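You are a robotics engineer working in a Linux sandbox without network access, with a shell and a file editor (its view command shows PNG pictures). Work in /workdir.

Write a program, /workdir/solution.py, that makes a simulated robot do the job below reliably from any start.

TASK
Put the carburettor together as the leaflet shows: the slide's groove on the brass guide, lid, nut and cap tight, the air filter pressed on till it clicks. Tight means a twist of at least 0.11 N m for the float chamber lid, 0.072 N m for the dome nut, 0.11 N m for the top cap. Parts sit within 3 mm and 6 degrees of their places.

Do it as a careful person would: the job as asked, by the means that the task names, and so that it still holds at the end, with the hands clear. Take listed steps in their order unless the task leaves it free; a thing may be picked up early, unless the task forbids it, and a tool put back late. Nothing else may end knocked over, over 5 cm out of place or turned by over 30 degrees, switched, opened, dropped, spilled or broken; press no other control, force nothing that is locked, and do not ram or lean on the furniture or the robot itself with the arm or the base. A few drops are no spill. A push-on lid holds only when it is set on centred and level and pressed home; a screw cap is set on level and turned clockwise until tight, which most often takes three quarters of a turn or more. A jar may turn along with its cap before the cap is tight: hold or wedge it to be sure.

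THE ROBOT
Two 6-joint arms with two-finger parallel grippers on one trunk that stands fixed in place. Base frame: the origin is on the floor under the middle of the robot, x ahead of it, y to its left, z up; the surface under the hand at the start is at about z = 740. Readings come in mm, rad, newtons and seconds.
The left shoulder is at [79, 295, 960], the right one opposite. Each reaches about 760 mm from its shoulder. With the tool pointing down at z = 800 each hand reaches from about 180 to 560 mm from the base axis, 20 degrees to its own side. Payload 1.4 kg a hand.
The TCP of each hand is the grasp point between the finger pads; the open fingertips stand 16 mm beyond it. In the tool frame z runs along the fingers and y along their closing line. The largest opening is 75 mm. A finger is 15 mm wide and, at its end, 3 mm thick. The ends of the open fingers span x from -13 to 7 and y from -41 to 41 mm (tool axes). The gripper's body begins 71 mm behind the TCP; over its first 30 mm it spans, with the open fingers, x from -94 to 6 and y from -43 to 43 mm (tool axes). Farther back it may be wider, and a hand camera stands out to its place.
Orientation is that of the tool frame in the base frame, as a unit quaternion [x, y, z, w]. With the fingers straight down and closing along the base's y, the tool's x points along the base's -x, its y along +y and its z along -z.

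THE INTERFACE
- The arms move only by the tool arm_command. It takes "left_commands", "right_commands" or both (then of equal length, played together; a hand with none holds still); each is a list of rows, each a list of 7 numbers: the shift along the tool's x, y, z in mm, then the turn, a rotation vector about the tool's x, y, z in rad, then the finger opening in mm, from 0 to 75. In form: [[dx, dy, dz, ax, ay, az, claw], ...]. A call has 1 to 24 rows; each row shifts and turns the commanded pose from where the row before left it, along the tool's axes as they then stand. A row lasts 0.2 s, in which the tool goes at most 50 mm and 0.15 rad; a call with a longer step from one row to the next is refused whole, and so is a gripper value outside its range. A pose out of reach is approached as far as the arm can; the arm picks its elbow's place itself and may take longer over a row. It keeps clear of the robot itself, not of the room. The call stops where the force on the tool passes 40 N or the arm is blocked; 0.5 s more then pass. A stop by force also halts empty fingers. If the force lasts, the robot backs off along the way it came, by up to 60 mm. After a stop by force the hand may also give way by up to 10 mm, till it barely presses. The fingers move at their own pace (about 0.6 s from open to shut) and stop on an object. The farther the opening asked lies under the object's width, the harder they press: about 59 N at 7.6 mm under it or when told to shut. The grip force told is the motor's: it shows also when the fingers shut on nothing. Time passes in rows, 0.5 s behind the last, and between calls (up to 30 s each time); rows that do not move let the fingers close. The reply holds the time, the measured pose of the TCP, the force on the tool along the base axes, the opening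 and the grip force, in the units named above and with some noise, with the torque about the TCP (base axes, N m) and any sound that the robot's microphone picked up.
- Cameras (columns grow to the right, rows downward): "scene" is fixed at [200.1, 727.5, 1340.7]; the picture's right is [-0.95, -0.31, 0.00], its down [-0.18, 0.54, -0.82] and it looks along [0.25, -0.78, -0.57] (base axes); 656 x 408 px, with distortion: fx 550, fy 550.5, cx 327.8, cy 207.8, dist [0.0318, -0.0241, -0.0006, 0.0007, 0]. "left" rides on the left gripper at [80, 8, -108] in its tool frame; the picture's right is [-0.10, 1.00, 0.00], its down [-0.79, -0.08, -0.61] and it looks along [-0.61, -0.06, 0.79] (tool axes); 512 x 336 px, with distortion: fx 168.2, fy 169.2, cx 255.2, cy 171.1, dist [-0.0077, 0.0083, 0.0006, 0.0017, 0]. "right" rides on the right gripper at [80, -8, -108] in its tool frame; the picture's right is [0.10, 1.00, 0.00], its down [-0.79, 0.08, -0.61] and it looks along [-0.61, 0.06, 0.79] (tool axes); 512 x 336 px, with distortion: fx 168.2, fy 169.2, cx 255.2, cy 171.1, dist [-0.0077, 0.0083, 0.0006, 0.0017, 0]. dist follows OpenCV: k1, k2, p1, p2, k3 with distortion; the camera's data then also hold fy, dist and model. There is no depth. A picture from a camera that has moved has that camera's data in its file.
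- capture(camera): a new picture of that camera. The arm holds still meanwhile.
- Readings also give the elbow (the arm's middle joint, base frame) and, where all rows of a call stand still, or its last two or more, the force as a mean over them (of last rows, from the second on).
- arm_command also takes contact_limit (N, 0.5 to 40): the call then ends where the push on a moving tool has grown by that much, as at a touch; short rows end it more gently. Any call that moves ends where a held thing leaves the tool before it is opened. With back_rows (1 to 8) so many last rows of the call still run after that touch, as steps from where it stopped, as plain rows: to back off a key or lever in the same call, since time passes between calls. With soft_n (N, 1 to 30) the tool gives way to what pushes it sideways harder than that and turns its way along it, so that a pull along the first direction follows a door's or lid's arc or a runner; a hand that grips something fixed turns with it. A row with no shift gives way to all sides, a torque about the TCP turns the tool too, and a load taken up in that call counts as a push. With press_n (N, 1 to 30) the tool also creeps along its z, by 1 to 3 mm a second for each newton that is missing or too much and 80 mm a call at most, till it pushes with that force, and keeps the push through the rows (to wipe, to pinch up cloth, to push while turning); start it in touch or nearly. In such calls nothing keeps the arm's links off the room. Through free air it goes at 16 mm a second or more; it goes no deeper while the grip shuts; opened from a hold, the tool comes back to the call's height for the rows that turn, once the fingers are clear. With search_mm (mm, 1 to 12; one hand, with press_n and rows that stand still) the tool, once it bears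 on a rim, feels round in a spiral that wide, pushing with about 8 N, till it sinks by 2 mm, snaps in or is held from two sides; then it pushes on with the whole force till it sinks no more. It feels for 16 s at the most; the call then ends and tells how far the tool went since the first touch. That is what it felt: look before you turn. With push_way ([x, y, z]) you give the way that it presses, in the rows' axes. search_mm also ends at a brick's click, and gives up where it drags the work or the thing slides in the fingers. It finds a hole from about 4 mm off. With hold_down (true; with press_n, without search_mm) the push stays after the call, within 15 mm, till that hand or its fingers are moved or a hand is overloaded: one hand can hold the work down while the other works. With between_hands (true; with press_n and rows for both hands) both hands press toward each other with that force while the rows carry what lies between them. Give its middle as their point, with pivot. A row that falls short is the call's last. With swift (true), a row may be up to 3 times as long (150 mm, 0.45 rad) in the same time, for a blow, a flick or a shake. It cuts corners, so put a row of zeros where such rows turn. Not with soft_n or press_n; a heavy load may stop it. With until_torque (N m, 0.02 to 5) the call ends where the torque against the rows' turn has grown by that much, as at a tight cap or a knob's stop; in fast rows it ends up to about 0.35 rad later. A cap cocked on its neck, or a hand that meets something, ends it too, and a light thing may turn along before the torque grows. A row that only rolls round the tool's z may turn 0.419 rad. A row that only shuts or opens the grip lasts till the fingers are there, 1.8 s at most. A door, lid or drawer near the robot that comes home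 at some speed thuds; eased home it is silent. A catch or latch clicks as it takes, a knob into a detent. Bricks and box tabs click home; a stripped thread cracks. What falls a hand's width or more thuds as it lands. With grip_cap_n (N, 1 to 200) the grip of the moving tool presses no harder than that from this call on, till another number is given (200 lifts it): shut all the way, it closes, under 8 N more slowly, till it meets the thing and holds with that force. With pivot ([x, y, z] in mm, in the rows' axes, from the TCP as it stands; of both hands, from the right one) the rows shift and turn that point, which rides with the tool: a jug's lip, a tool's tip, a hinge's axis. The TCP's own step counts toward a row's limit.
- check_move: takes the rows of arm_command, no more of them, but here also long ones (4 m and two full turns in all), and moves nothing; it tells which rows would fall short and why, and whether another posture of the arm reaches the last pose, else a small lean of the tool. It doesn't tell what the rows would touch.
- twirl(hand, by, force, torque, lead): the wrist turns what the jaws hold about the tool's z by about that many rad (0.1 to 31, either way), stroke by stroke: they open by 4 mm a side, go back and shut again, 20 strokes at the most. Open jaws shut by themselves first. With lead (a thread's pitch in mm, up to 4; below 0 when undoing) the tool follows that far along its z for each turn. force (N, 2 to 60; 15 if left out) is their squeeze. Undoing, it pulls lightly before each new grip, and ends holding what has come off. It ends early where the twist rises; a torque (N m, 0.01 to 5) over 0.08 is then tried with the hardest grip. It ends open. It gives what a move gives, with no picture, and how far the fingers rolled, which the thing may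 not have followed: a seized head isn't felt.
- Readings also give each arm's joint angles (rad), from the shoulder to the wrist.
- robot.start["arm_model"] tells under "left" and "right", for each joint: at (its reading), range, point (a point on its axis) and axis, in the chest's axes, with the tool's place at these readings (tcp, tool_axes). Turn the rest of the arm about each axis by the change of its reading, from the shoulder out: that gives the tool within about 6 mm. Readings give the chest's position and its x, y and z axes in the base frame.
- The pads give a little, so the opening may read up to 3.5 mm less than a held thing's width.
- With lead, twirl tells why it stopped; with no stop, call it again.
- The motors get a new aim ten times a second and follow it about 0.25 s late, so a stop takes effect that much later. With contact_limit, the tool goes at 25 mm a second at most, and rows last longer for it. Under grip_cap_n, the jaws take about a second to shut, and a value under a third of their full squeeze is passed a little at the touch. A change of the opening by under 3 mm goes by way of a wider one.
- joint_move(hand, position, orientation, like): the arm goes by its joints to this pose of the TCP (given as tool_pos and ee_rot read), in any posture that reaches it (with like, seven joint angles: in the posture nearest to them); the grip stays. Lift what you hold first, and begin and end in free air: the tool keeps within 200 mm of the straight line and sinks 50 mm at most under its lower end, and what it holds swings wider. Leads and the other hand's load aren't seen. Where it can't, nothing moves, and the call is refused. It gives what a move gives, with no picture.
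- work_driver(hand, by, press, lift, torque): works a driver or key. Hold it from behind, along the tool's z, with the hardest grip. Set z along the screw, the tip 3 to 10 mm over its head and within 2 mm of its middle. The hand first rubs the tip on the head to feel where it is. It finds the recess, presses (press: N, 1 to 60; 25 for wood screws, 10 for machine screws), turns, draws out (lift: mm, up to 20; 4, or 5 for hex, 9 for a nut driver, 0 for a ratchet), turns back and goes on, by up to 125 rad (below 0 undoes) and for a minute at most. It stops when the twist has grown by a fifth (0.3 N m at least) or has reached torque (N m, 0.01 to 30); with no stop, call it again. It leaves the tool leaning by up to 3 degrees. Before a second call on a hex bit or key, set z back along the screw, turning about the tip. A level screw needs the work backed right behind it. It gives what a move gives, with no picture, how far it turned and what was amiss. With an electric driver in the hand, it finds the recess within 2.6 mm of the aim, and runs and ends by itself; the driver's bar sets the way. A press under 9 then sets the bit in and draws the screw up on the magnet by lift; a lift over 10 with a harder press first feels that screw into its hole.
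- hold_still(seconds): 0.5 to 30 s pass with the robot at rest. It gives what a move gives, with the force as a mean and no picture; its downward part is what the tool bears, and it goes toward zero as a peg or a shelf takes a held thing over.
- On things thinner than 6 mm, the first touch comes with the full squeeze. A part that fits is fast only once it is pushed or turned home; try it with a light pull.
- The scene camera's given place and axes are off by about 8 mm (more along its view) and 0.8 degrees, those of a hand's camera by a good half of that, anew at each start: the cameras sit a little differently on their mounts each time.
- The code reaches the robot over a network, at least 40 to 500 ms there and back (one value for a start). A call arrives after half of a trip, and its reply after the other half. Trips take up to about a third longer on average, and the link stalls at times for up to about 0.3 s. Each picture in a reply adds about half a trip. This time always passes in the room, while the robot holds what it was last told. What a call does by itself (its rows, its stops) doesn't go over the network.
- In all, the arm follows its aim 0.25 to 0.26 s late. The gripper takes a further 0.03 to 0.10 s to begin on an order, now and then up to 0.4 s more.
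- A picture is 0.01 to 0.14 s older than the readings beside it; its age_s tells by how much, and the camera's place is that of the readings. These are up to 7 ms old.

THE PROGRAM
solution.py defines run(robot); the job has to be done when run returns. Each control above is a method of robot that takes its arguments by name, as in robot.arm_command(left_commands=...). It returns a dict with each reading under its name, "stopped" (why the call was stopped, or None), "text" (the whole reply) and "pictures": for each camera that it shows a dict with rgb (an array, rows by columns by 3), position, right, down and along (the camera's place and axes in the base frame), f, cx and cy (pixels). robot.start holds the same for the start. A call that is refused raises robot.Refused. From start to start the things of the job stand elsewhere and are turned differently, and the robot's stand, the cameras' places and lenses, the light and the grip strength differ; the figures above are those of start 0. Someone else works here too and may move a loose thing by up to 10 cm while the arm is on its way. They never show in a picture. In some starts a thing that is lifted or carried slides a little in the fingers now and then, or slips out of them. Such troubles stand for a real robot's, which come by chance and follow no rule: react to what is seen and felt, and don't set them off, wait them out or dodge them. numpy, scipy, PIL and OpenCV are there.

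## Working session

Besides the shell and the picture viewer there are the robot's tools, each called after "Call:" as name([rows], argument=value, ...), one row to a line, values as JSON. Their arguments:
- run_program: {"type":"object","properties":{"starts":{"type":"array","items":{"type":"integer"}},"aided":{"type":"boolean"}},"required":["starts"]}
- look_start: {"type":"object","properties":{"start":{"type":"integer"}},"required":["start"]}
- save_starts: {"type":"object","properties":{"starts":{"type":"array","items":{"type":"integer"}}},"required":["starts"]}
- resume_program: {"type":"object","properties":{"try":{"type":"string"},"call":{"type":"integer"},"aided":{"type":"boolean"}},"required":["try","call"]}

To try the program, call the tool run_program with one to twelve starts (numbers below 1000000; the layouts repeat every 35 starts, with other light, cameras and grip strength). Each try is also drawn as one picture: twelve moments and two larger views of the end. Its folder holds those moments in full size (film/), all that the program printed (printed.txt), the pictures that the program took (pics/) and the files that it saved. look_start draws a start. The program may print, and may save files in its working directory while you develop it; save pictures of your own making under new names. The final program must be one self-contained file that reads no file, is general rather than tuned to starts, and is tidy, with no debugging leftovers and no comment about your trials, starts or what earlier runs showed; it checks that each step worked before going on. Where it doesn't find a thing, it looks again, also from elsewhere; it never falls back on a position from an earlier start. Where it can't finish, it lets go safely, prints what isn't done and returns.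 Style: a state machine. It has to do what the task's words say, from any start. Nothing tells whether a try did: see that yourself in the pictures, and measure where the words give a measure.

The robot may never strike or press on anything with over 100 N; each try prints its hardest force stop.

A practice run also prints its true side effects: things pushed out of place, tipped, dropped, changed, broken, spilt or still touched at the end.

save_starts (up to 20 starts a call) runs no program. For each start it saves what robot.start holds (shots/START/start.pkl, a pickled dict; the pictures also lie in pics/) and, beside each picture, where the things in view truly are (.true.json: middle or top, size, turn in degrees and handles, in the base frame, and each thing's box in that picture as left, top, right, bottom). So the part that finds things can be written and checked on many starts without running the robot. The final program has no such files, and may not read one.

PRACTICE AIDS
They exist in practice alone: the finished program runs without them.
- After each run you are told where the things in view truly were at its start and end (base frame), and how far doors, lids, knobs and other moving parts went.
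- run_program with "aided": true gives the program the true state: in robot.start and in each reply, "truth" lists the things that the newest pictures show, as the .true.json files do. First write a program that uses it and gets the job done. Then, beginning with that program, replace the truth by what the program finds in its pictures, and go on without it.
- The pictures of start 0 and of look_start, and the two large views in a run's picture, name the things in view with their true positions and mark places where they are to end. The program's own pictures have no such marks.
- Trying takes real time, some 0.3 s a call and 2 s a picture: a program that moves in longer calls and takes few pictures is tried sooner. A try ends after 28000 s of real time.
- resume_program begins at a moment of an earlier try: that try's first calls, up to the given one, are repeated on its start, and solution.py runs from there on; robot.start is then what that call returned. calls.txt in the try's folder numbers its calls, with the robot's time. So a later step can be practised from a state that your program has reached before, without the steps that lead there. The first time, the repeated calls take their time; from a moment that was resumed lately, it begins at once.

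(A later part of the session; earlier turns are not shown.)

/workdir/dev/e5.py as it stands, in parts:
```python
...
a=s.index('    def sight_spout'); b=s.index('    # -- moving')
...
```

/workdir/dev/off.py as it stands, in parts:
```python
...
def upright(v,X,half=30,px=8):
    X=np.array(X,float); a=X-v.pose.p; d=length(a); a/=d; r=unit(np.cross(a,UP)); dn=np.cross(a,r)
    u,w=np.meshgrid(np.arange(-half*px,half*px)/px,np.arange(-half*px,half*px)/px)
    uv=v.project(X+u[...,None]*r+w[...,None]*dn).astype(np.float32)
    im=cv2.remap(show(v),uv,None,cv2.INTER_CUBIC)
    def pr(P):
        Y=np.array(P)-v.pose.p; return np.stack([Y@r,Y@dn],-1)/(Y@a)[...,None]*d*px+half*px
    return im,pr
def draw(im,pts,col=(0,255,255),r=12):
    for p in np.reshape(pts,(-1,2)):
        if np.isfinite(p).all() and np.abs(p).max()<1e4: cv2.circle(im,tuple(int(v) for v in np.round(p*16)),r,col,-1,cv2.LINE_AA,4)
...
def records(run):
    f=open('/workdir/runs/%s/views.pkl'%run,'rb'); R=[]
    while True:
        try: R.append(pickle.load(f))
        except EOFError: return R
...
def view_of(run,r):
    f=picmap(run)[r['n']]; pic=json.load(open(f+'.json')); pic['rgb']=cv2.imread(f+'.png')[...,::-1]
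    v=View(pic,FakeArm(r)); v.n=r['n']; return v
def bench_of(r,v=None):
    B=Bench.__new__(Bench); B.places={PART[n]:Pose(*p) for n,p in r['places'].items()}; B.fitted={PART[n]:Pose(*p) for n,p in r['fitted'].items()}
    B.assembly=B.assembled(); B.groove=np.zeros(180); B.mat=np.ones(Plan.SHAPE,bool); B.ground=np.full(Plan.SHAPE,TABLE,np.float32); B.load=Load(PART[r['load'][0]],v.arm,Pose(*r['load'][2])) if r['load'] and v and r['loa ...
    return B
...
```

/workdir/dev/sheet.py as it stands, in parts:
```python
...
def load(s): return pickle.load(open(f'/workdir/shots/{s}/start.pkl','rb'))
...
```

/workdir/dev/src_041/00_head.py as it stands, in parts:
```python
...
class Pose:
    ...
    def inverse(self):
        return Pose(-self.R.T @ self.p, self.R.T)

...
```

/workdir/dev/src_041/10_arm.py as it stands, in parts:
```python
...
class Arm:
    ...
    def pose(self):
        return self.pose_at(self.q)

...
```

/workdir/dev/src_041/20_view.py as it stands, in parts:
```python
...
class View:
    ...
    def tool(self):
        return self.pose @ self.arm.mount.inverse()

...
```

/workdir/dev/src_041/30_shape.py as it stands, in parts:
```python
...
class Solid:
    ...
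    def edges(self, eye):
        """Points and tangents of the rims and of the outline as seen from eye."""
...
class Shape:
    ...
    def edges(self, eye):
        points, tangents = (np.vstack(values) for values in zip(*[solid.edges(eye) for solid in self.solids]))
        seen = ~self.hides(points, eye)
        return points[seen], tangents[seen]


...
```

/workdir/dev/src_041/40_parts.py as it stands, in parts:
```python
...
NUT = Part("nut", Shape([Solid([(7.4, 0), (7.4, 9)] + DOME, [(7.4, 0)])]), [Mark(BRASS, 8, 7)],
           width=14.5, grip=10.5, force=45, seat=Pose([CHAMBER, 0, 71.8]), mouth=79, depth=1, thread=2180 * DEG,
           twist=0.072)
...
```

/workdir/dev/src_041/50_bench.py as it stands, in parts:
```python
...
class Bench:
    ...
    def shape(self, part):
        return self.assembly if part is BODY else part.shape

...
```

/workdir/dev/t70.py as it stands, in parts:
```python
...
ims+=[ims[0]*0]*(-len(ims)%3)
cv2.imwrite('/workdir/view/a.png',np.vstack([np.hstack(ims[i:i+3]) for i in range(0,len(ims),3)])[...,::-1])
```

```bash
cd /workdir; cat dev/src/10_arm.py
```

```text
# ---------------------------------------------------------------- the hand's shape

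class Block:
    """A convex piece of the hand."""

    def __init__(self, corners):
        self.corners = np.array(corners, float)
        hull = ConvexHull(self.corners)
        self.planes = np.unique(hull.equations.round(6), axis=0)
        faces = []
        for face in self.corners[hull.simplices]:
            count = int(np.linalg.norm(face - np.roll(face, 1, 0), axis=1).max() / 4) + 1
            shares = [(i, j, count - i - j) for i in range(count + 1) for j in range(count + 1 - i)]
            faces.append(np.array(shares) @ face / count)
        points = np.vstack(faces)
        self.skin = np.vstack([self.corners, points[np.unique(points // 9, axis=0, return_index=True)[1]]])

    def heights(self, points):
        return points @ self.planes[:, :3].T + self.planes[:, 3]

    def hides(self, points, eye, margin):
        start, end = self.heights(points) - margin, self.heights(eye) - margin
        crossing = start / np.where(np.abs(start - end) < 1e-9, 1e-9, start - end)
        enter = np.where(start > 0, np.where(end < 0, crossing, 2), 0).max(1)
        return enter < np.where((end > 0) & (start <= 0), crossing, 1).min(1)


def box(xs, ys, zs):
    return Block([(x, y, z) for x in xs for y in ys for z in zs])


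# A finger in slices of (z, its far edge's x, its thickness), from the pad's face outward.
FINGER_SLICES = [(16, -4, 3), (3, -15, 5), (-57, -71, 26)]
FINGERS = {side: [Block([(x, side * y, z) for z, far, thick in pair for x in (7, far) for y in (0, thick)])
                  for pair in zip(FINGER_SLICES, FINGER_SLICES[1:])] for side in (-1, 1)}
PALM = [box((-94, 7), (-45, 45), (-101, -57)), box((-78, -10), (-34, 34), (-200, -101))]
CAMERA = Block([(x, y, z) for x, z in ((0, -110), (0, -150), (72, -92), (98, -108), (112, -135), (80, -155))
                for y in (-30, 30)])


def hand_blocks(opening):
    """The blocks of fingers and palm, each with its shift in the tool frame."""
    fingers = [(block, np.array([0, side * opening / 2, 0])) for side in FINGERS for block in FINGERS[side]]
    return fingers + [(block, np.zeros(3)) for block in PALM]


class Hand:
    """A hand at one place and opening."""

    def __init__(self, pose, opening):
        self.pose, self.blocks = pose, hand_blocks(opening)
        self.to_tool = pose.inverse()

    def hides(self, points, eye, margin=1.2):
        points, eye = self.to_tool(points), self.to_tool(eye)
        return np.any([block.hides(points - at, eye - at, margin) for block, at in self.blocks], 0)


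def hand_skin(opening):
    return np.vstack([block.skin + at for block, at in hand_blocks(opening) + [(CAMERA, 0)]])


# ---------------------------------------------------------------- the arms

STAND_FRONT, STAND_TOP, COLUMN = 150.0, 848.0, 45.0     # the robot's own stand, and the radius of an arm's foot


class Link:
    """The robot's controls; keeps the newest readings and listens."""

    def __init__(self, robot):
        self.robot = robot
        self.readings = robot.start
        self.clicked = False        # whether a catch has been heard to take, and not to let go since
        self.arms = []

    def move(self, **arguments):
        """Sends rows; returns why they were cut short, if they were. That leaves both arms' aims unknown."""
        reply = self.call("arm_command", **arguments)
        fault = reply["stopped"] or next((reply[key] for key in reply if "reach" in key), None)
        for arm in self.arms if fault else []:
            arm.regain_aim()
        return fault

    def call(self, name, **arguments):
        reply = getattr(self.robot, name)(**arguments)
        if "left_tool_pos" in reply:
            self.readings = reply
        for sound in re.findall("snap|click|pop", str(reply.get("heard"))):
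            self.clicked = sound != "pop"
        return reply


class Arm:
    """One arm, steered joint by joint: each motor's aim leads by what friction holds back."""

    JOINTS = [0, 1, 3, 4, 5, 6]
    STIFFNESS = np.array([80.0, 80.0, 80.0, 10.0, 10.0, 10.0])            # N m per rad
    FRICTION = np.array([11.0, 29.0, 17.0, 23.0, 24.0, 15.0]) / 1000      # rad of lag, play included
    PLAY = np.array([3.6, 2.0, 0.0, 1.5, 3.0, 0.0]) / 1000                # rad that a link lags its motor
    SCATTER = np.array([3.0, 3.5, 5.0, 3.5, 3.0, 3.5]) / 1000             # rad by which a joint misses
    BIAS_GAIN = np.array([0.15, 0.3, 0.5, 0.3, 0.15, 0.15])
    FRICTION_GAIN = np.array([0.2, 0.35, 0.15, 0.25, 0.3, 0.3])

    def __init__(self, link, side):
        self.link, self.side = link, side
        link.arms.append(self)
        start = link.readings
        model = start["arm_model"][side]
        chest = Pose(start["chest position"], np.array(start["chest axes"]).T)
        self.zero = np.array(model["at"])[self.JOINTS]
        self.range = np.array(model["range"])[self.JOINTS]
        self.points = chest(np.array(model["point"])[self.JOINTS])
        self.axes = unit(np.array(model["axis"])[self.JOINTS] @ chest.R.T)
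        axes = Rotation.from_matrix(np.array(model["tool_axes"]).T).as_matrix()
        self.tool_at_zero = chest @ Pose(model["tcp"], axes)
        self.base = self.points[0]
        self.measure_links()
        self.seen_mount = self.tool_at_zero.inverse() @ given_pose(start["pictures"][side])
        self.cast = grey_of_gripper(start["pictures"][side])
        self.errors = np.zeros(15)          # joint offsets, the camera's step off its mount, the base's shift
        self.drift = Pose()                 # what the newest picture adds to the calibrated model
        self.aim = self.zero.copy()
        self.claw = 75.0
        self.bias = np.zeros(6)
        self.friction = self.FRICTION.copy()
        self.burden = 0.0                   # N that the hand carries

    # -- kinematics

    def measure_links(self):
        """Finds the links as complex numbers in the arm's upright plane, and which way each joint counts."""
        wrist = self.points[5] + self.axes[5] * (self.axes[5] @ (self.points[4] - self.points[5]))
        self.wrist = self.tool_at_zero.inverse()(wrist)
        flatten = about_z(heading(wrist - self.base)) @ [1, 0, 1j]
        self.links = np.diff(np.vstack([self.points[:4], wrist]), axis=0) @ flatten
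        self.bends_at_zero = self.bends(self.tool_at_zero)
        self.senses = np.sign(self.bends(self.chain(self.zero + 0.05)[0]) - self.bends_at_zero)

    def bends(self, poses):
        """The angles between the links for poses of the tool, in closed form."""
        wrist = poses.p + poses.R @ self.wrist - self.base
        way = np.arctan2(wrist[..., 1], wrist[..., 0])
        R = about_z(-way) @ poses.R
        pitch = np.arctan2(R[..., 0, 2], -R[..., 2, 2])
        shoulder, upper, fore, last = self.links
        span = np.hypot(wrist[..., 0], wrist[..., 1]) + 1j * (wrist[..., 2] + abs(last) * np.exp(1j * pitch)) - shoulder
        cosine = (abs(upper) ** 2 + abs(span) ** 2 - abs(fore) ** 2) / (2 * abs(upper) * abs(span))
        upper_pitch = np.angle(span) + np.arccos(np.clip(cosine, -1, 1))
        fore_pitch = np.angle(span - abs(upper) * np.exp(1j * upper_pitch))
        hinge = -np.cos(pitch)[..., None] * R[..., 0, :] - np.sin(pitch)[..., None] * R[..., 2, :]
        return np.stack([way, upper_pitch, fore_pitch - upper_pitch, pitch - fore_pitch,
                         np.arcsin(R[..., 1, 2]), np.arctan2(hinge[..., 1], hinge[..., 0])], -1)

    def chain(self, q):
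        """The tool's pose at these joint angles, and each joint's point and axis."""
        R, p = np.eye(3), np.zeros(3)
        points, axes = np.empty((6, 3)), np.empty((6, 3))
        for j in range(6):
            points[j], axes[j] = R @ self.points[j] + p, R @ self.axes[j]
            R = R @ turn(self.axes[j] * (q[j] - self.zero[j]))
            p = points[j] - R @ self.points[j]
        return Pose(p, R) @ self.tool_at_zero, points, axes

    def jacobian(self, q, point=None):
        tool, points, axes = self.chain(q)
        at = tool.p if point is None else point
        return tool, np.vstack([np.cross(axes, at - points).T, LEVER * axes.T])

    def postures(self, poses):
        """The readings at which the tool truly is at a pose, or at each of many."""
        poses = (self.drift.inverse() @ poses).shifted(-self.errors[12:])
        return self.zero + self.senses * (self.bends(poses) - self.bends_at_zero) - self.offsets

    @property
    def offsets(self):
        return self.errors[:6] / LEVER

    @property
    def mount(self):
        return self.seen_mount.stepped(self.errors[6:12])

    def model_tool(self, q):
        return self.chain(q + self.offsets)[0].shifted(self.errors[12:])

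    def model_camera(self, q):
        return self.model_tool(q) @ self.mount

    def pose_at(self, q):
        """Where the tool truly is when the joints read q."""
        return self.drift @ self.model_tool(q)

    def solve(self, pose):
        """The exact readings for a pose."""
        q = self.postures(pose)
        if self.room(q) < 0:
            raise Trouble("a pose is out of reach")
        J = self.drift.R @ self.jacobian(q + self.offsets)[1].reshape(2, 3, 6)
        return q + np.linalg.solve(J.reshape(6, 6), self.pose_at(q).step_to(pose))

    def room(self, q):
        """How far the joints are from their ends and the elbow from stretching out."""
        return np.minimum(np.minimum(q - self.range[:, 0], self.range[:, 1] - q).min(-1), q[..., 2] - 0.45)

    def effort(self, poses):
        """How awkward poses are for the arm; endless where it has no room left."""
        q = self.postures(poses)
        room = self.room(q)
        effort = 0.1 * q[..., 5] ** 2 + 0.3 * (q[..., 4] - np.pi / 2) ** 2 + np.maximum(1.2 - q[..., 2], 0)
        return np.where(room > 0.06, effort + 4 * np.maximum(0.2 - room, 0), np.inf)

    def stand_gap(self, q, opening):
        """How far the hand stays from the robot's stand as the robot itself reckons it, for rows of readings."""
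        tools = self.tool_at_zero
        for j in reversed(range(6)):
            R = Rotation.from_rotvec(np.outer(q[:, j] - self.zero[j], self.axes[j])).as_matrix()
            tools = Pose(self.points[j] - R @ self.points[j], R) @ tools
        points = tools(hand_skin(opening))
        ahead, above = points[..., 0] - STAND_FRONT, points[..., 2] - STAND_TOP
        gaps = np.where((ahead > 0) & (above > 0), np.hypot(ahead, above), np.maximum(ahead, above))
        return np.minimum(gaps, np.linalg.norm((points - self.base)[..., :2], axis=-1) - COLUMN).min(-1)

    def lifted(self, q, angle):
        """A low posture with the shoulder raised by an angle and the hand kept upright as far as it goes."""
        angle = angle * np.clip((TABLE + 230 - self.pose_at(q).p[2]) / 100, 0, 1)
        return np.minimum(q + angle * np.array([0, -1, 0, 1, 0, 0]), np.maximum(self.range[:, 1] - 0.05, q))

    def bulk(self, q):
        """Balls (centre and radius) that hold the forearm and the hand."""
        tool, points, _ = self.chain(q)
        hand = tool([(-44, 0, -165), (-44, 0, -85), (70, 0, -125), (-12, 0, -25)])
        return np.vstack([np.linspace(points[2], points[3], 4), hand]), np.array([50, 50, 50, 70, 60, 62, 50, 42])

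    # -- readings

    def reading(self, name):
        return self.link.readings[self.side + "_" + name]

    @property
    def motors(self):
        """The joint readings, sharpened with the finer reading of the tool's place."""
        q = np.array(self.reading("joint angles"))[self.JOINTS]
        tool, J = self.jacobian(q)
        J = J[:3]
        return q + J.T @ np.linalg.solve(J @ J.T + 1e4 * np.eye(3), self.reading("tool_pos") - tool.p)

    @property
    def q(self):
        """The joint angles behind the gears' play."""
        motors = self.motors
        return motors - self.PLAY * np.clip((self.aim - motors - self.bias) / (0.5 * self.FRICTION), -1, 1)

    @property
    def pose(self):
        return self.pose_at(self.q)

    @property
    def opening(self):
        return float(self.reading("opening"))

    # -- moving

    def rows_to(self, aims, claw):
        """Rows that take the motors' aim through the given joint angles."""
        rows, here, last = [], self.chain(self.aim)[0], self.aim
        for aim in aims:
            size = np.abs(here.step_to(self.chain(aim)[0]))
            count = int(max(length(size[:3]) / 40, length(size[3:]) / LEVER / 0.13)) + 1
            for i in range(1, count + 1):
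                there = self.chain(last + (aim - last) * i / count)[0]
                step = here.inverse() @ there
                rows.append([*step.p.tolist(), *turn_vector(step.R).tolist(), float(claw)])
                here = there
            last = aim
        return rows

    def play(self, aims, claw=None, **options):
        self.claw = self.claw if claw is None else claw
        aims = [np.clip(aim, self.range[:, 0] + 0.01, self.range[:, 1] - 0.01) for aim in aims]
        rows = self.rows_to(aims, self.claw)
        self.aim = aims[-1]
        for i in range(0, len(rows), 24):
            fault = self.link.move(**{self.side + "_commands": rows[i:i + 24]}, **options)
            if fault:
                raise Trouble(f"the arm stopped: {fault}")

    def regain_aim(self):
        """Gives the motors a known aim again, where they stand."""
        self.aim = self.motors
        tool = self.chain(self.aim)[0]
        try:
            self.link.call("joint_move", hand=self.side, position=tool.p.tolist(),
                           orientation=Rotation.from_matrix(tool.R).as_quat().tolist(),
                           like=np.insert(self.aim, 2, 0.0).tolist())
        except self.link.robot.Refused:
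            pass

    def lead(self, q, way):
        """How far the aims must lie beyond q for the joints to move that way."""
        return self.bias + way * self.friction + self.strain(q, UP * self.burden)

    def strain(self, q, force, point=None):
        """How far the aims must lie beyond q for the tool to push with a force at a point."""
        point = None if point is None else self.drift.inverse()(point) - self.errors[12:]
        return self.jacobian(q + self.offsets, point)[1][:3].T @ force / 1000 / self.STIFFNESS

    def push(self, path, forces, point):
        """Moves along a path of angles while the tool pushes with the forces at a point."""
        aims, held, way = [], self.q, np.zeros(6)
        for i, (q, force) in enumerate(zip(path, forces)):
            ahead = path[min(i + 1, len(path) - 1)] - held
            way = np.clip(0.5 * way + ahead / 0.008, -1, 1)
            aims.append(q + self.lead(q, 0.8 * way) + self.strain(q, force, point))
            held = q
        self.play(aims + aims[-1:])

    def relax(self):
        """Puts the aims where the joints are, so that the arm pushes on nothing."""
        aim = self.q + self.lead(self.q, 0)
        self.play([(self.aim + aim) / 2, aim])

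    def follow(self, path, claw=None, free=True):
        """Moves the joints along a path of angles, the aim leading each joint the way it goes.

        In free air it also learns how far the aims have to lead."""
        held = since = self.q
        aim, way, aims = self.aim, np.zeros(6), []
        for i, q in enumerate(path):
            ahead = path[min(i + 2, len(path) - 1)] - held
            new = np.where(np.abs(ahead) > 0.003, np.sign(ahead), way)
            if i == 0:
                aims.append(np.where(new != 0, held + self.lead(held, 0.8 * new), aim))
            since, way = np.where(new != way, held, since), new
            held = np.where((q - held) * way > 0, q, held)
            aim = np.where(way != 0, held + self.lead(held, way), aim)
            aims.append(aim)
        self.play(aims + aims[-1:], claw)
        if free:
            self.learn(way, (self.q - since) * way > 0.006, np.abs(held - since) > 0.006)

    def learn(self, way, slid, should_slide):
        """Joints that slid show how far they lag behind the aim; those that stuck, how far at least."""
        surprise = self.aim - self.q - self.lead(self.q, way)
        if np.abs(surprise * slid).max() > 0.045:
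            note('   aim lost', surprise * 1000) #dev
            return self.regain_aim()
        surprise = np.where(slid | should_slide, np.clip(surprise, -0.015, 0.015), 0)
        self.bias = np.clip(self.bias + self.BIAS_GAIN * surprise, -0.03, 0.03)
        self.friction = np.clip(self.friction + self.FRICTION_GAIN * surprise * way,
                                0.4 * self.FRICTION, 2 * self.FRICTION)

    def glide(self, goal, pace=6.0, free=True):
        """Moves the tool in a straight line, by pace mm a row."""
        here = self.pose
        step = here.step_to(goal)
        count = int(max(length(step[:3]), 1.3 * length(step[3:])) / pace) + 1
        self.follow([self.solve(here.stepped(step * (i + 1) / count)) for i in range(count)], free=free)

    def unbend(self):
        """Takes joints that have come too near their ends back into their range."""
        q = self.q
        if self.room(q) < 0.03:
            inside = np.clip(q, np.maximum(self.range[:, 0] + 0.05, [-9, -9, 0.5, -9, -9, -9]), self.range[:, 1] - 0.05)
            self.follow(list(np.linspace(q, inside, 4)[1:]), free=False)

    def edge(self, goal, point, joints):
        """Moves a point of the tool a short way toward its goal with some joints; the others stay put."""
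        q = self.q
        J = self.jacobian(q + self.offsets, self.chain(q + self.offsets)[0](point))[1][:, joints]
        weights = np.array([1, 1, 1, 0.2, 0.2, 0.2])
        step = np.zeros(6)
        step[joints] = np.linalg.lstsq(J * weights[:, None], np.r_[self.miss(goal, point), 0, 0, 0], rcond=None)[0]
        count = int(length(self.miss(goal, point)) / 2) + 1
        self.follow(list(np.linspace(q, q + step, count + 1)[1:]), free=False)

    def arc(self, centre, angle):
        """Joint angles that take the tool round an upright axis, as far as the arm reaches."""
        poses = turned_by(self.pose, np.linspace(0, angle, int(abs(angle) / 0.11) + 2)[1:], centre)
        reachable = np.cumprod(self.room(self.postures(poses)) > 0.01).sum()
        return [self.solve(pose) for pose in poses[:max(reachable, 1)]]

    def lower(self, depth):
        """Lowers the tool straight down, but not far against a hindrance; returns the depth that is missing."""
        start, asked, sunk = self.pose, 0.0, 0.0
        while sunk < depth - 0.7 and asked < sunk + 7:
            asked = max(asked, sunk) + np.clip(depth + 0.5 - max(asked, sunk), 2.5, 4)
            self.glide(start.raised(-asked), 2.5, free=False)
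            sunk = start.p[2] - self.pose.p[2]
        return depth - sunk

    def miss(self, goal, point=(0, 0, 0)):
        """The shift that takes a point of the tool to where it is at goal."""
        return goal(point) - self.pose(point)

    def trim(self, goal, allowed, point=(0, 0, 0), spare=None, tries=8):
        """Nudges single joints till a point of the tool is at its goal.

        allowed: the miss that may remain along and about the base axes (mm and degrees).
        spare: a joint that will take up its share of the miss later, which may be 3 mm."""
        scale = np.array(allowed, float) * [1, 1, 1, DEG * LEVER, DEG * LEVER, DEG * LEVER]
        for attempt in range(tries + 1):
            q, pose = self.q, self.pose
            miss = np.r_[self.miss(goal, point), pose.step_to(goal)[3:]]
            J = self.jacobian(q + self.offsets, self.chain(q + self.offsets)[0](point))[1]
            weights = np.diag(1 / scale)
            if spare is not None:
                way = J[:, spare] / length(J[:3, spare])
                share = way * [1, 1, 1, 0, 0, 0]
                weights = np.vstack([weights @ (np.eye(6) - np.outer(way, share)), share / 3])
            miss, J = weights @ miss, weights @ J
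            there = np.abs(miss).max() < 1 + 0.1 * attempt
            if there or attempt == tries:
                return there
            best = (np.inf, None)
            for choice in np.mgrid[(slice(2),) * 6].reshape(6, -1).T[1:].astype(bool):
                A, step = J[:, choice], np.zeros(6)
                step[choice] = np.linalg.solve(A.T @ A + 20 * np.eye(choice.sum()), A.T @ miss)
                noise = ((A * self.SCATTER[choice]) ** 2).sum()
                cost = ((miss - J @ step) ** 4).sum() ** 0.5 + 0.4 * noise + 0.02 * choice.sum()
                best = min(best, (cost, step), key=lambda option: option[0])
            self.nudge(best[1])

    def nudge(self, step):
        """Turns joints by small angles; a step too small to break a joint loose starts with one back."""
        goal, small = self.q + step, (step != 0) & (np.abs(step) < 0.008)
        if small.any():
            self.follow([np.where(small, goal + 0.014 * np.sign(self.jacobian(goal)[1][2] + 1e-9), self.q)] * 2)
        count = int(np.abs(step).max() / 0.04) + 2
        self.follow(list(np.linspace(self.q, np.where(step != 0, goal, self.q), count + 1)[1:]))

    def grip(self, claw, **options):
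        self.play([self.aim] * 2, claw, **options)

    def holds(self, width):
        return width - 4.5 < self.opening < width + 3


def play_together(plans):
    """Sends each arm its aims, in one call; returns why that was cut short, if it was."""
    rows = {arm.side + "_commands": arm.rows_to(aims, arm.claw) for arm, aims in plans.items()}
    for arm, aims in plans.items():
        arm.aim = aims[-1]
    return arm.link.move(**rows)
```

```bash
cd /workdir/dev; cat t69.py; grep -l "was blocked" ../runs/0[34]*/log.txt ../runs/041*/printed.txt; grep -h "TROUBLE" ../runs/03[5-9]*/log.txt ../runs/04*/log.txt | cut -c12-100 | sed 's/[0-9]\+/N/g' | sort | uniq -c | sort -rn | head -20
```

```text
from off import *
run,a,b=sys.argv[1],int(sys.argv[2]),int(sys.argv[3])
f=open('/workdir/runs/%s/calls.pkl'%run,'rb'); side=sys.argv[4]
while True:
    try: n,name,st,o,arms=pickle.load(f)
    except EOFError: break
    if a<=n<=b and side+'_tool_pos' in o:
        q=np.array(o[side+'_joint angles'])[Arm.JOINTS]; aim,bias,fr=arms[side]
        print(n,name[:7],st,np.array(o[side+'_tool_pos']),'F',np.array(o[side+'_ft_force']),'lag',((aim-q)*1000).round(),'bias',(bias*1000).round(),'fr',(fr*1000).round())
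../runs/036_start0/log.txt
../runs/036_start2/log.txt
../runs/036_start27/log.txt
../runs/036_start3/log.txt
../runs/037_start8/log.txt
../runs/038_start18/log.txt
../runs/038_start25/log.txt
../runs/038_start26/log.txt
../runs/038_start29/log.txt
../runs/042_start119/log.txt
../runs/042_start217/log.txt
../runs/041_start119/printed.txt
      9 TROUBLE CHOOSE the filter makes no headway
      8 TROUBLE REGRIP the fingers shut to N mm on the nut
      8 TROUBLE CHOOSE the nut makes no headway
      8 TROUBLE CHOOSE no arm can bring the toppled slide and the body together
      7 TROUBLE FETCH the float is not where it was
      6 TROUBLE FETCH the fingers shut to N mm on the slide
      5 TROUBLE PUSH_ON the arm stopped: stopped in row N (right hand): the arm was blocked; the 
      5 TROUBLE PUSH_ON the arm stopped: stopped in row N (left hand): the arm was blocked; the c
      5 TROUBLE CHOOSE the nut is not found
      5 TROUBLE CHOOSE no arm can bring the float and the body together
      3 TROUBLE SET_DOWN the filter makes no headway
      3 TROUBLE SCREW the arm stopped: stopped in row N (left hand): the arm was blocked; the com
      3 TROUBLE SCREW the arm stopped: row N (row N: the arm would meet the robot's body; short b
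      3 TROUBLE RECOVER the arm stopped: row N (row N: the arm would meet the robot's body; short
      3 TROUBLE FETCH the nut is not where it was
      2 TROUBLE STRAIGHTEN the union's spout is not clearly in sight
      2 TROUBLE SET_DOWN the left arm finds no free way
      2 TROUBLE INSERT a pose is out of reach
      2 TROUBLE FETCH the fingers shut to N mm on the spring
      2 TROUBLE CHOOSE the body is not found
```

```bash
cd /workdir; sed -n 95,215p dev/src/30_shape.py; grep -n "def likeness" -A14 dev/src/20_view.py; sed -n 1,75p dev/src/20_view.py
```

```text
def edge_totals(views, shape, pose, others, screens=()):
    """How well the shape lies on the views' edges at each of other poses near the given one."""
    totals = np.zeros(len(others.p))
    for view in views:
        points, _, normals = seen_edges(view, shape, pose, screens)
        if len(points) > 10:
            totals += edge_score(view, view.project(others(points)), normals).sum(1)
    return totals


def best_of(views, shape, pose, others, screens=()):
    totals = edge_totals(views, shape, pose, others, screens)
    return others[totals.argmax()] if totals.any() else pose


def joined(rows):
    return Pose(np.concatenate([row.p for row in rows]), np.concatenate([row.R for row in rows]))


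def shifted_by(pose, shifts):
    return Pose(pose.p + shifts, np.tile(pose.R, (len(shifts), 1, 1)))


def turned_by(pose, angles, centre=None):
    """The pose turned by each angle about an upright axis through its own place, or through centre."""
    centre, R = pose.p if centre is None else centre, about_z(angles)
    return Pose(centre + R @ (pose.p - centre), R @ pose.R)


def level_shifts(reach, cell):
    ticks = np.arange(-reach, reach + cell / 2, cell)
    return np.array([[x, y, 0] for x in ticks for y in ticks if x * x + y * y <= 1.1 * reach * reach])


def edge_misses(view, pixels, normals, reach):
    """How far along its normal each point's nearest clear edge lies, and how much it counts."""
    ticks = np.arange(-reach - 0.5, reach + 0.51, 0.25)
    across, along = edge_strength(view, pixels[:, None] + normals[:, None] * ticks[:, None], normals[:, None])
    middle = across[:, 1:-1]
    peak = (middle >= across[:, :-2]) & (middle > across[:, 2:]) & (middle > 1.3 * along[:, 1:-1])
    worth = peak * np.tanh(middle / 0.12) * np.exp(-0.5 * (ticks[1:-1] / reach) ** 2)
    row, at = np.arange(len(pixels)), worth.argmax(1) + 1
    before, top, after = across[row, at - 1], across[row, at], across[row, at + 1]
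    fine = np.clip((after - before) / (2 * (2 * top - before - after) + 1e-9), -0.5, 0.5)
    return ticks[at] + 0.25 * fine, (worth.max(1) > 0) * np.tanh(top / 0.1)


LEVEL = (20, 20, 0, 0, 0, 0)              # a round thing that stands on a known height
LEVEL_TURNED = (20, 20, 0, 0, 0, 200)     # one whose turn shows as well


def refine(views, shape, pose, spread, axes=np.eye(3), screens=(), reaches=(2.5, 1.5, 1.5, 1, 1)):
    """Moves a shape onto the edges in the views.

    spread tells how far it may stray from the pose along and about axes (turns times LEVER).
    Returns the pose and the share of its edge points that lie on edges."""
    expected = pose
    freedom = np.kron(np.eye(2), axes) * np.array(spread, float)
    share = 0.0
    for reach in reaches:
        rows, misses, worths = [], [], []
        for view in views:
            points, pixels, normals = seen_edges(view, shape, pose, screens)
            if len(points) > 5:
                miss, worth = edge_misses(view, pixels, normals, reach)
                world = pose(points)
                slope = np.stack([((view.project(world + 0.1 * way) - pixels) * normals).sum(1) / 0.1
                                  for way in np.eye(3)], 1)
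                rows.append(np.c_[slope, np.cross(world - pose.p, slope) / LEVER] @ freedom)
                misses.append(miss)
                worths.append(worth)
        if not rows:
            return pose, 0.0
        A, miss, worth = np.vstack(rows), np.concatenate(misses), np.concatenate(worths)
        strayed, step = np.linalg.pinv(freedom) @ expected.step_to(pose), np.zeros(6)
        for _ in range(3):
            left = miss - A @ step
            weight = (worth / (1 + (left / (0.35 * reach)) ** 2) / 0.6 ** 2)[:, None]
            step = np.linalg.solve(A.T @ (weight * A) + np.eye(6), (weight * A).T @ miss - strayed)
        pose = pose.stepped(freedom @ step)
        share = float((worth * (np.abs(left) < 0.6)).sum() / max(len(left), 40))
    return pose, share


# The edges of a finger that its camera sees against the bench, and how far a camera may be off its mount.
FINGER_EDGES = [((7, 2.5, 14), (7, 4.5, 3), 7), ((7.3, 2.6, -1), (6.7, 20.6, -44), 24),
                ((-12, -0.2, 5.8), (-50, 2.5, -35.7), 20)]
MOUNT_SPREAD = np.array([4, 4, 5, 1, 1, 1])


def finger_edges(view, mount):
    """Points on the fingers' edges in the tool frame, their pixels and their normals."""
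    lines = [(np.linspace(*edge) + [0, view.opening / 2, 0]) * [1, side, 1]
             for edge in FINGER_EDGES for side in (-1, 1)]
    along = np.vstack([unit(np.gradient(view.project(line, mount), axis=0)) for line in lines])
    points = np.vstack(lines)
    return points, view.project(points, mount), np.c_[-along[:, 1], along[:, 0]]


def fit_mount(views, given):
    """Where the camera truly sits on its hand, from the fingers in its pictures."""
    shifts = np.mgrid[-10:11, -9:10, -14:15].reshape(3, -1).T.astype(float)
    score = -0.02 * (shifts ** 2).sum(1)
    for view in views[:4]:
        points, _, normals = finger_edges(view, given)
        score += edge_score(view, view.project(points - shifts[:, None], given), normals).sum(1)
    mount = given.shifted(shifts[score.argmax()])
    for reach in (2, 2, 1.5, 1, 1):
        rows, misses = [np.diag(1 / MOUNT_SPREAD)], [-given.step_to(mount) / MOUNT_SPREAD]
        for view in views:
            points, pixels, normals = finger_edges(view, mount)
            miss, worth = edge_misses(view, pixels, normals, reach)
            weight = np.sqrt(worth / (1 + (miss / (0.3 * reach)) ** 2) / len(views)) / 0.5
            slope = [((view.project(points, mount.stepped(0.01 * way)) - pixels) * normals).sum(1) / 0.01
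                     for way in np.eye(6)]
            rows.append((slope * weight).T)
            misses.append(miss * weight)
        mount = mount.stepped(np.linalg.lstsq(np.vstack(rows), np.concatenate(misses), rcond=None)[0])
    return mount


67:    def likeness(self, colour, pixels):
68-        red, yellow, red_spread, yellow_spread = colour
69-        return np.exp(-((self.sample(self.red, pixels) - red) / red_spread) ** 2
70-                      - ((self.sample(self.yellow, pixels) - yellow) / yellow_spread) ** 2)
71-
72-    def project(self, points, camera=None):
73-        camera = camera or self.pose
74-        local = (points - camera.p) @ camera.R
75-        return (local / np.maximum(local[..., 2:], 1.0)) @ self.K[:2].T
76-
77-    def rays(self, pixels):
78-        """Unit rays through the pixels, in the camera's own axes."""
79-        return unit(np.c_[pixels, np.ones(len(pixels))] @ np.linalg.inv(self.K).T)
80-
81-    def sample(self, image, pixels):
# ---------------------------------------------------------------- pictures

def given_pose(picture):
    axes = np.array([picture["right"], picture["down"], picture["along"]]).T
    return Pose(picture["position"], Rotation.from_matrix(axes).as_matrix())


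def grey_of_gripper(picture):
    """The camera's colour cast, read off the grey gripper that is always in its picture."""
    colour = picture["rgb"][285:330, 225:285].reshape(-1, 3).mean(0) + 2
    return (colour / colour.mean()).astype(np.float32)


class View:
    """A picture without lens distortion and colour cast, with the place of its camera."""

    def __init__(self, picture, arm):
        self.arm, self.q, self.opening = arm, arm.q, arm.opening
        self.pose = arm.pose @ arm.mount
        self.K = np.array([[picture["f"], 0, picture["cx"]], [0, picture["fy"], picture["cy"]], [0, 0, 1]])
        self.size = picture["rgb"].shape[1::-1]
        maps = cv2.initUndistortRectifyMap(self.K, np.array(picture["dist"], float), None, self.K,
                                           self.size, cv2.CV_32FC1)
        rgb = cv2.remap(picture["rgb"].astype(np.float32), *maps, cv2.INTER_CUBIC)
        inside = cv2.remap(np.ones(maps[0].shape, np.uint8), *maps, cv2.INTER_NEAREST)
        self.valid = cv2.erode(inside, np.ones((5, 5), np.uint8), borderValue=0)
        self.rgb = (np.maximum(rgb, 0) + 2) / arm.cast
        self.light = np.log(self.rgb @ np.float32([0.4, 0.45, 0.15]))
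        smooth = np.log(blur(self.rgb, 0.8))
        self.red, self.yellow = smooth[..., 0] - smooth[..., 1], smooth[..., 1] - smooth[..., 2]
        bench = (self.red > 0.13) & (self.red < 0.42) & (self.yellow > 0.08) & (self.yellow < 0.42)
        bench = cv2.morphologyEx(bench.astype(np.uint8), cv2.MORPH_OPEN, np.ones((3, 3), np.uint8))
        self.bench = cv2.morphologyEx(bench, cv2.MORPH_CLOSE, np.ones((3, 3), np.uint8)) & self.valid
        tones = blur(self.rgb @ np.float32([[0.35, 2, 0], [0.45, -2, 1.6], [0.2, 0, -1.6]]), 0.6)
        level = blur(tones[..., 0], 3)[..., None] + 15
        self.slopes = [cv2.Scharr(tones, -1, *way) / 32 / level for way in ((1, 0), (0, 1))]
        self.past_hand = None

    @property
    def tool(self):
        return self.pose @ self.arm.mount.inverse()

    def shows(self, points):
        """Which points lie inside the picture and not behind the hand."""
        pixels = self.project(points)
        inside = ((pixels > 3) & (pixels < np.array(self.size) - 4)).all(1)
        ahead = (points - self.pose.p) @ self.pose.R[:, 2] > 20
        return inside & ahead & ~Hand(self.tool, self.opening).hides(points, self.pose.p)

    def free_of(self, things):
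        """A mask of the pixels in which neither the hand nor one of the things shows."""
        if self.past_hand is None:
            rows, columns = np.mgrid[2:self.size[1]:4, 2:self.size[0]:4]
            far = self.pose(300 * self.rays(np.c_[columns.ravel(), rows.ravel()]))
            hidden = Hand(self.tool, self.opening).hides(far, self.pose.p, 2.5).reshape(rows.shape)
            self.past_hand = cv2.resize(np.uint8(~hidden), self.size) & self.valid
        free = self.past_hand.copy()
        for shape, place in things:
            for solid in shape.solids:
                points = place(solid.skin[::3])
                if ((points - self.pose.p) @ self.pose.R[:, 2]).min() > 15:
                    hull = cv2.convexHull(self.project(points).round().astype(np.int32))
                    cv2.fillConvexPoly(free, hull, 0)
                    cv2.polylines(free, [hull], True, 0, 2)
        return free.astype(np.float32)

    def likeness(self, colour, pixels):
        red, yellow, red_spread, yellow_spread = colour
        return np.exp(-((self.sample(self.red, pixels) - red) / red_spread) ** 2
                      - ((self.sample(self.yellow, pixels) - yellow) / yellow_spread) ** 2)

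    def project(self, points, camera=None):
        camera = camera or self.pose
        local = (points - camera.p) @ camera.R
        return (local / np.maximum(local[..., 2:], 1.0)) @ self.K[:2].T
```

```bash
cd /workdir/dev; cat > t71.py <<'E'
# dataset of nut views
from off import *
D=[]
for d in sorted(glob.glob('/workdir/runs/03[6-9]_*')+glob.glob('/workdir/runs/04[02]_*')):
    run=os.path.basename(d)
    if not os.path.exists(d+'/views.pkl'): continue
    R=records(run); k=0
    for i,r in enumerate(R):
        if r['load'] and r['load'][0]=='nut' and r['load'][1]==r['side'] and r['state'] in('FETCH','CARRY','AIM') and 'nut' in r['truth'] and k<4:
            if r['state']=='AIM' and R[i-1]['state']=='AIM': continue
            D.append((run,r,R[i-2] if r['state']=='FETCH' else None)); k+=1
pickle.dump(D,open('nutviews.pkl','wb')); print(len(D),len({d[0] for d in D}))
ims=[]
for run,r,_ in [d for d in D if d[1]['state']=='FETCH'][-32:]:
    v=view_of(run,r); B=bench_of(r,v); P=v.tool@B.load.hold; X=P([0,0,8.])
    im,pr=upright(v,X,18,4)
    v.rgb=np.dstack([np.clip(v.yellow/0.8,0,1)**(1/.75)*255]*3); y,_=upright(v,X,18,4)
    for I in (im,y): draw(I,pr(P(NUT.shape.edges(P.inverse()(v.pose.p))[0])),(255,0,255),6)
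    cv2.putText(im,run[1:3]+'/'+run[9:],(2,12),0,.4,(255,255,0)); ims.append(np.hstack([im,y]))
cv2.imwrite('/workdir/view/a.png',np.vstack([np.hstack(ims[i:i+4]) for i in range(0,len(ims),4)])[...,::-1])
E
python t71.py; sed -n 1,95p src/30_shape.py
```

```text
195 62
# ---------------------------------------------------------------- fitting outlines

class Solid:
    """A turned shape: its outline of (radius, height) from the foot up, and the circles that show."""

    def __init__(self, outline, rims=(), at=None):
        self.radii, self.heights = np.array(outline, float).T
        self.heights = self.heights + 1e-6 * np.arange(len(outline))
        self.rims, self.at = rims, at or Pose()
        rings = []
        for ends in zip(outline, outline[1:]):
            for radius, height in np.linspace(*ends, int(length(np.subtract(*ends)) / 4) + 2):
                rings.append(circle(radius, height, int(1.6 * radius) + 3))
        self.skin = self.at(np.vstack(rings))

    def moved(self, pose):
        return Solid(np.c_[self.radii, self.heights], self.rims, pose @ self.at)

    def holds(self, points):
        local, margin = (points - self.at.p) @ self.at.R, 0.3
        height = local[..., 2]
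        return ((height > self.heights[0] + margin) & (height < self.heights[-1] - margin)
                & (np.hypot(local[..., 0], local[..., 1]) < np.interp(height, self.heights, self.radii) - margin))

    def edges(self, eye):
        """Points and tangents of the rims and of the outline as seen from eye."""
        eye = self.at.inverse()(eye)
        points, tangents = [np.zeros((0, 3))], [np.zeros((0, 3))]
        for radius, height in self.rims:
            points.append(circle(radius, height, int(12 + 2.6 * radius)))
            tangents.append(unit(np.cross(UP, points[-1])))
        for i in range(len(self.radii) - 1):
            out, up = np.diff(self.radii[i:i + 2])[0], np.diff(self.heights[i:i + 2])[0]
            if up < 0.5:
                continue
            count = int(np.ceil(np.hypot(out, up) / 1.5))
            share = (np.arange(count) + 0.5) / count
            radius, height = self.radii[i] + out * share, self.heights[i] + up * share
            cosine = (radius + out / up * (eye[2] - height)) / max(np.hypot(*eye[:2]), 1e-6)
            radius, height, cosine = (values[np.abs(cosine) < 1] for values in (radius, height, cosine))
            for side in (-1, 1):
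                angle = heading(eye) + side * np.arccos(cosine)
                points.append(np.c_[radius * np.cos(angle), radius * np.sin(angle), height])
                tangents.append(unit(np.c_[out * np.cos(angle), out * np.sin(angle), np.full(len(angle), up)]))
        return self.at(np.vstack(points)), np.vstack(tangents) @ self.at.R.T


class Shape:
    """Solids that move together."""

    STEPS = np.array([0.7, 1.5, 2.5, 4, 6, 8, 11, 14, 18, 23, 29, 36, 44, 54, 66, 80])

    def __init__(self, solids):
        self.solids = solids
        self.skin = np.vstack([solid.skin for solid in solids])
        self.radius = float(np.hypot(*self.skin[:, :2].T).max())
        self.height = float(self.skin[:, 2].max())

    def hides(self, points, eye):
        probes = points[:, None] + unit(eye - points)[:, None] * self.STEPS[:, None]
        return np.any([solid.holds(probes).any(1) for solid in self.solids], 0)

    def edges(self, eye):
        points, tangents = (np.vstack(values) for values in zip(*[solid.edges(eye) for solid in self.solids]))
        seen = ~self.hides(points, eye)
        return points[seen], tangents[seen]


def seen_edges(view, shape, pose, screens=()):
    """A shape's visible edge points, their pixels and their normals in a view."""
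    points, tangents = shape.edges(pose.inverse()(view.pose.p))
    world = pose(points)
    pixels = view.project(world)
    along = unit(view.project(world + 0.2 * tangents @ pose.R.T) - pixels)
    seen = view.shows(world)
    for screen, place in screens:
        if length((place.p - pose.p)[:2]) < screen.radius + shape.radius + 80:
            seen &= ~screen.hides(place.inverse()(world), place.inverse()(view.pose.p))
    return points[seen], pixels[seen], np.c_[-along[seen, 1], along[seen, 0]]


def edge_strength(view, pixels, normals):
    """How sharply the colour changes across the normals, and along them."""
    slopes = view.sample(view.slopes[0], pixels), view.sample(view.slopes[1], pixels)
    x, y = normals[..., :1], normals[..., 1:]
    return (np.linalg.norm(slopes[0] * x + slopes[1] * y, axis=-1),
            np.linalg.norm(slopes[1] * x - slopes[0] * y, axis=-1))


def edge_score(view, pixels, normals):
    across, along = edge_strength(view, pixels, normals)
    return np.tanh(across / 0.1) - np.tanh(along / 0.1)


def edge_totals(views, shape, pose, others, screens=()):
```

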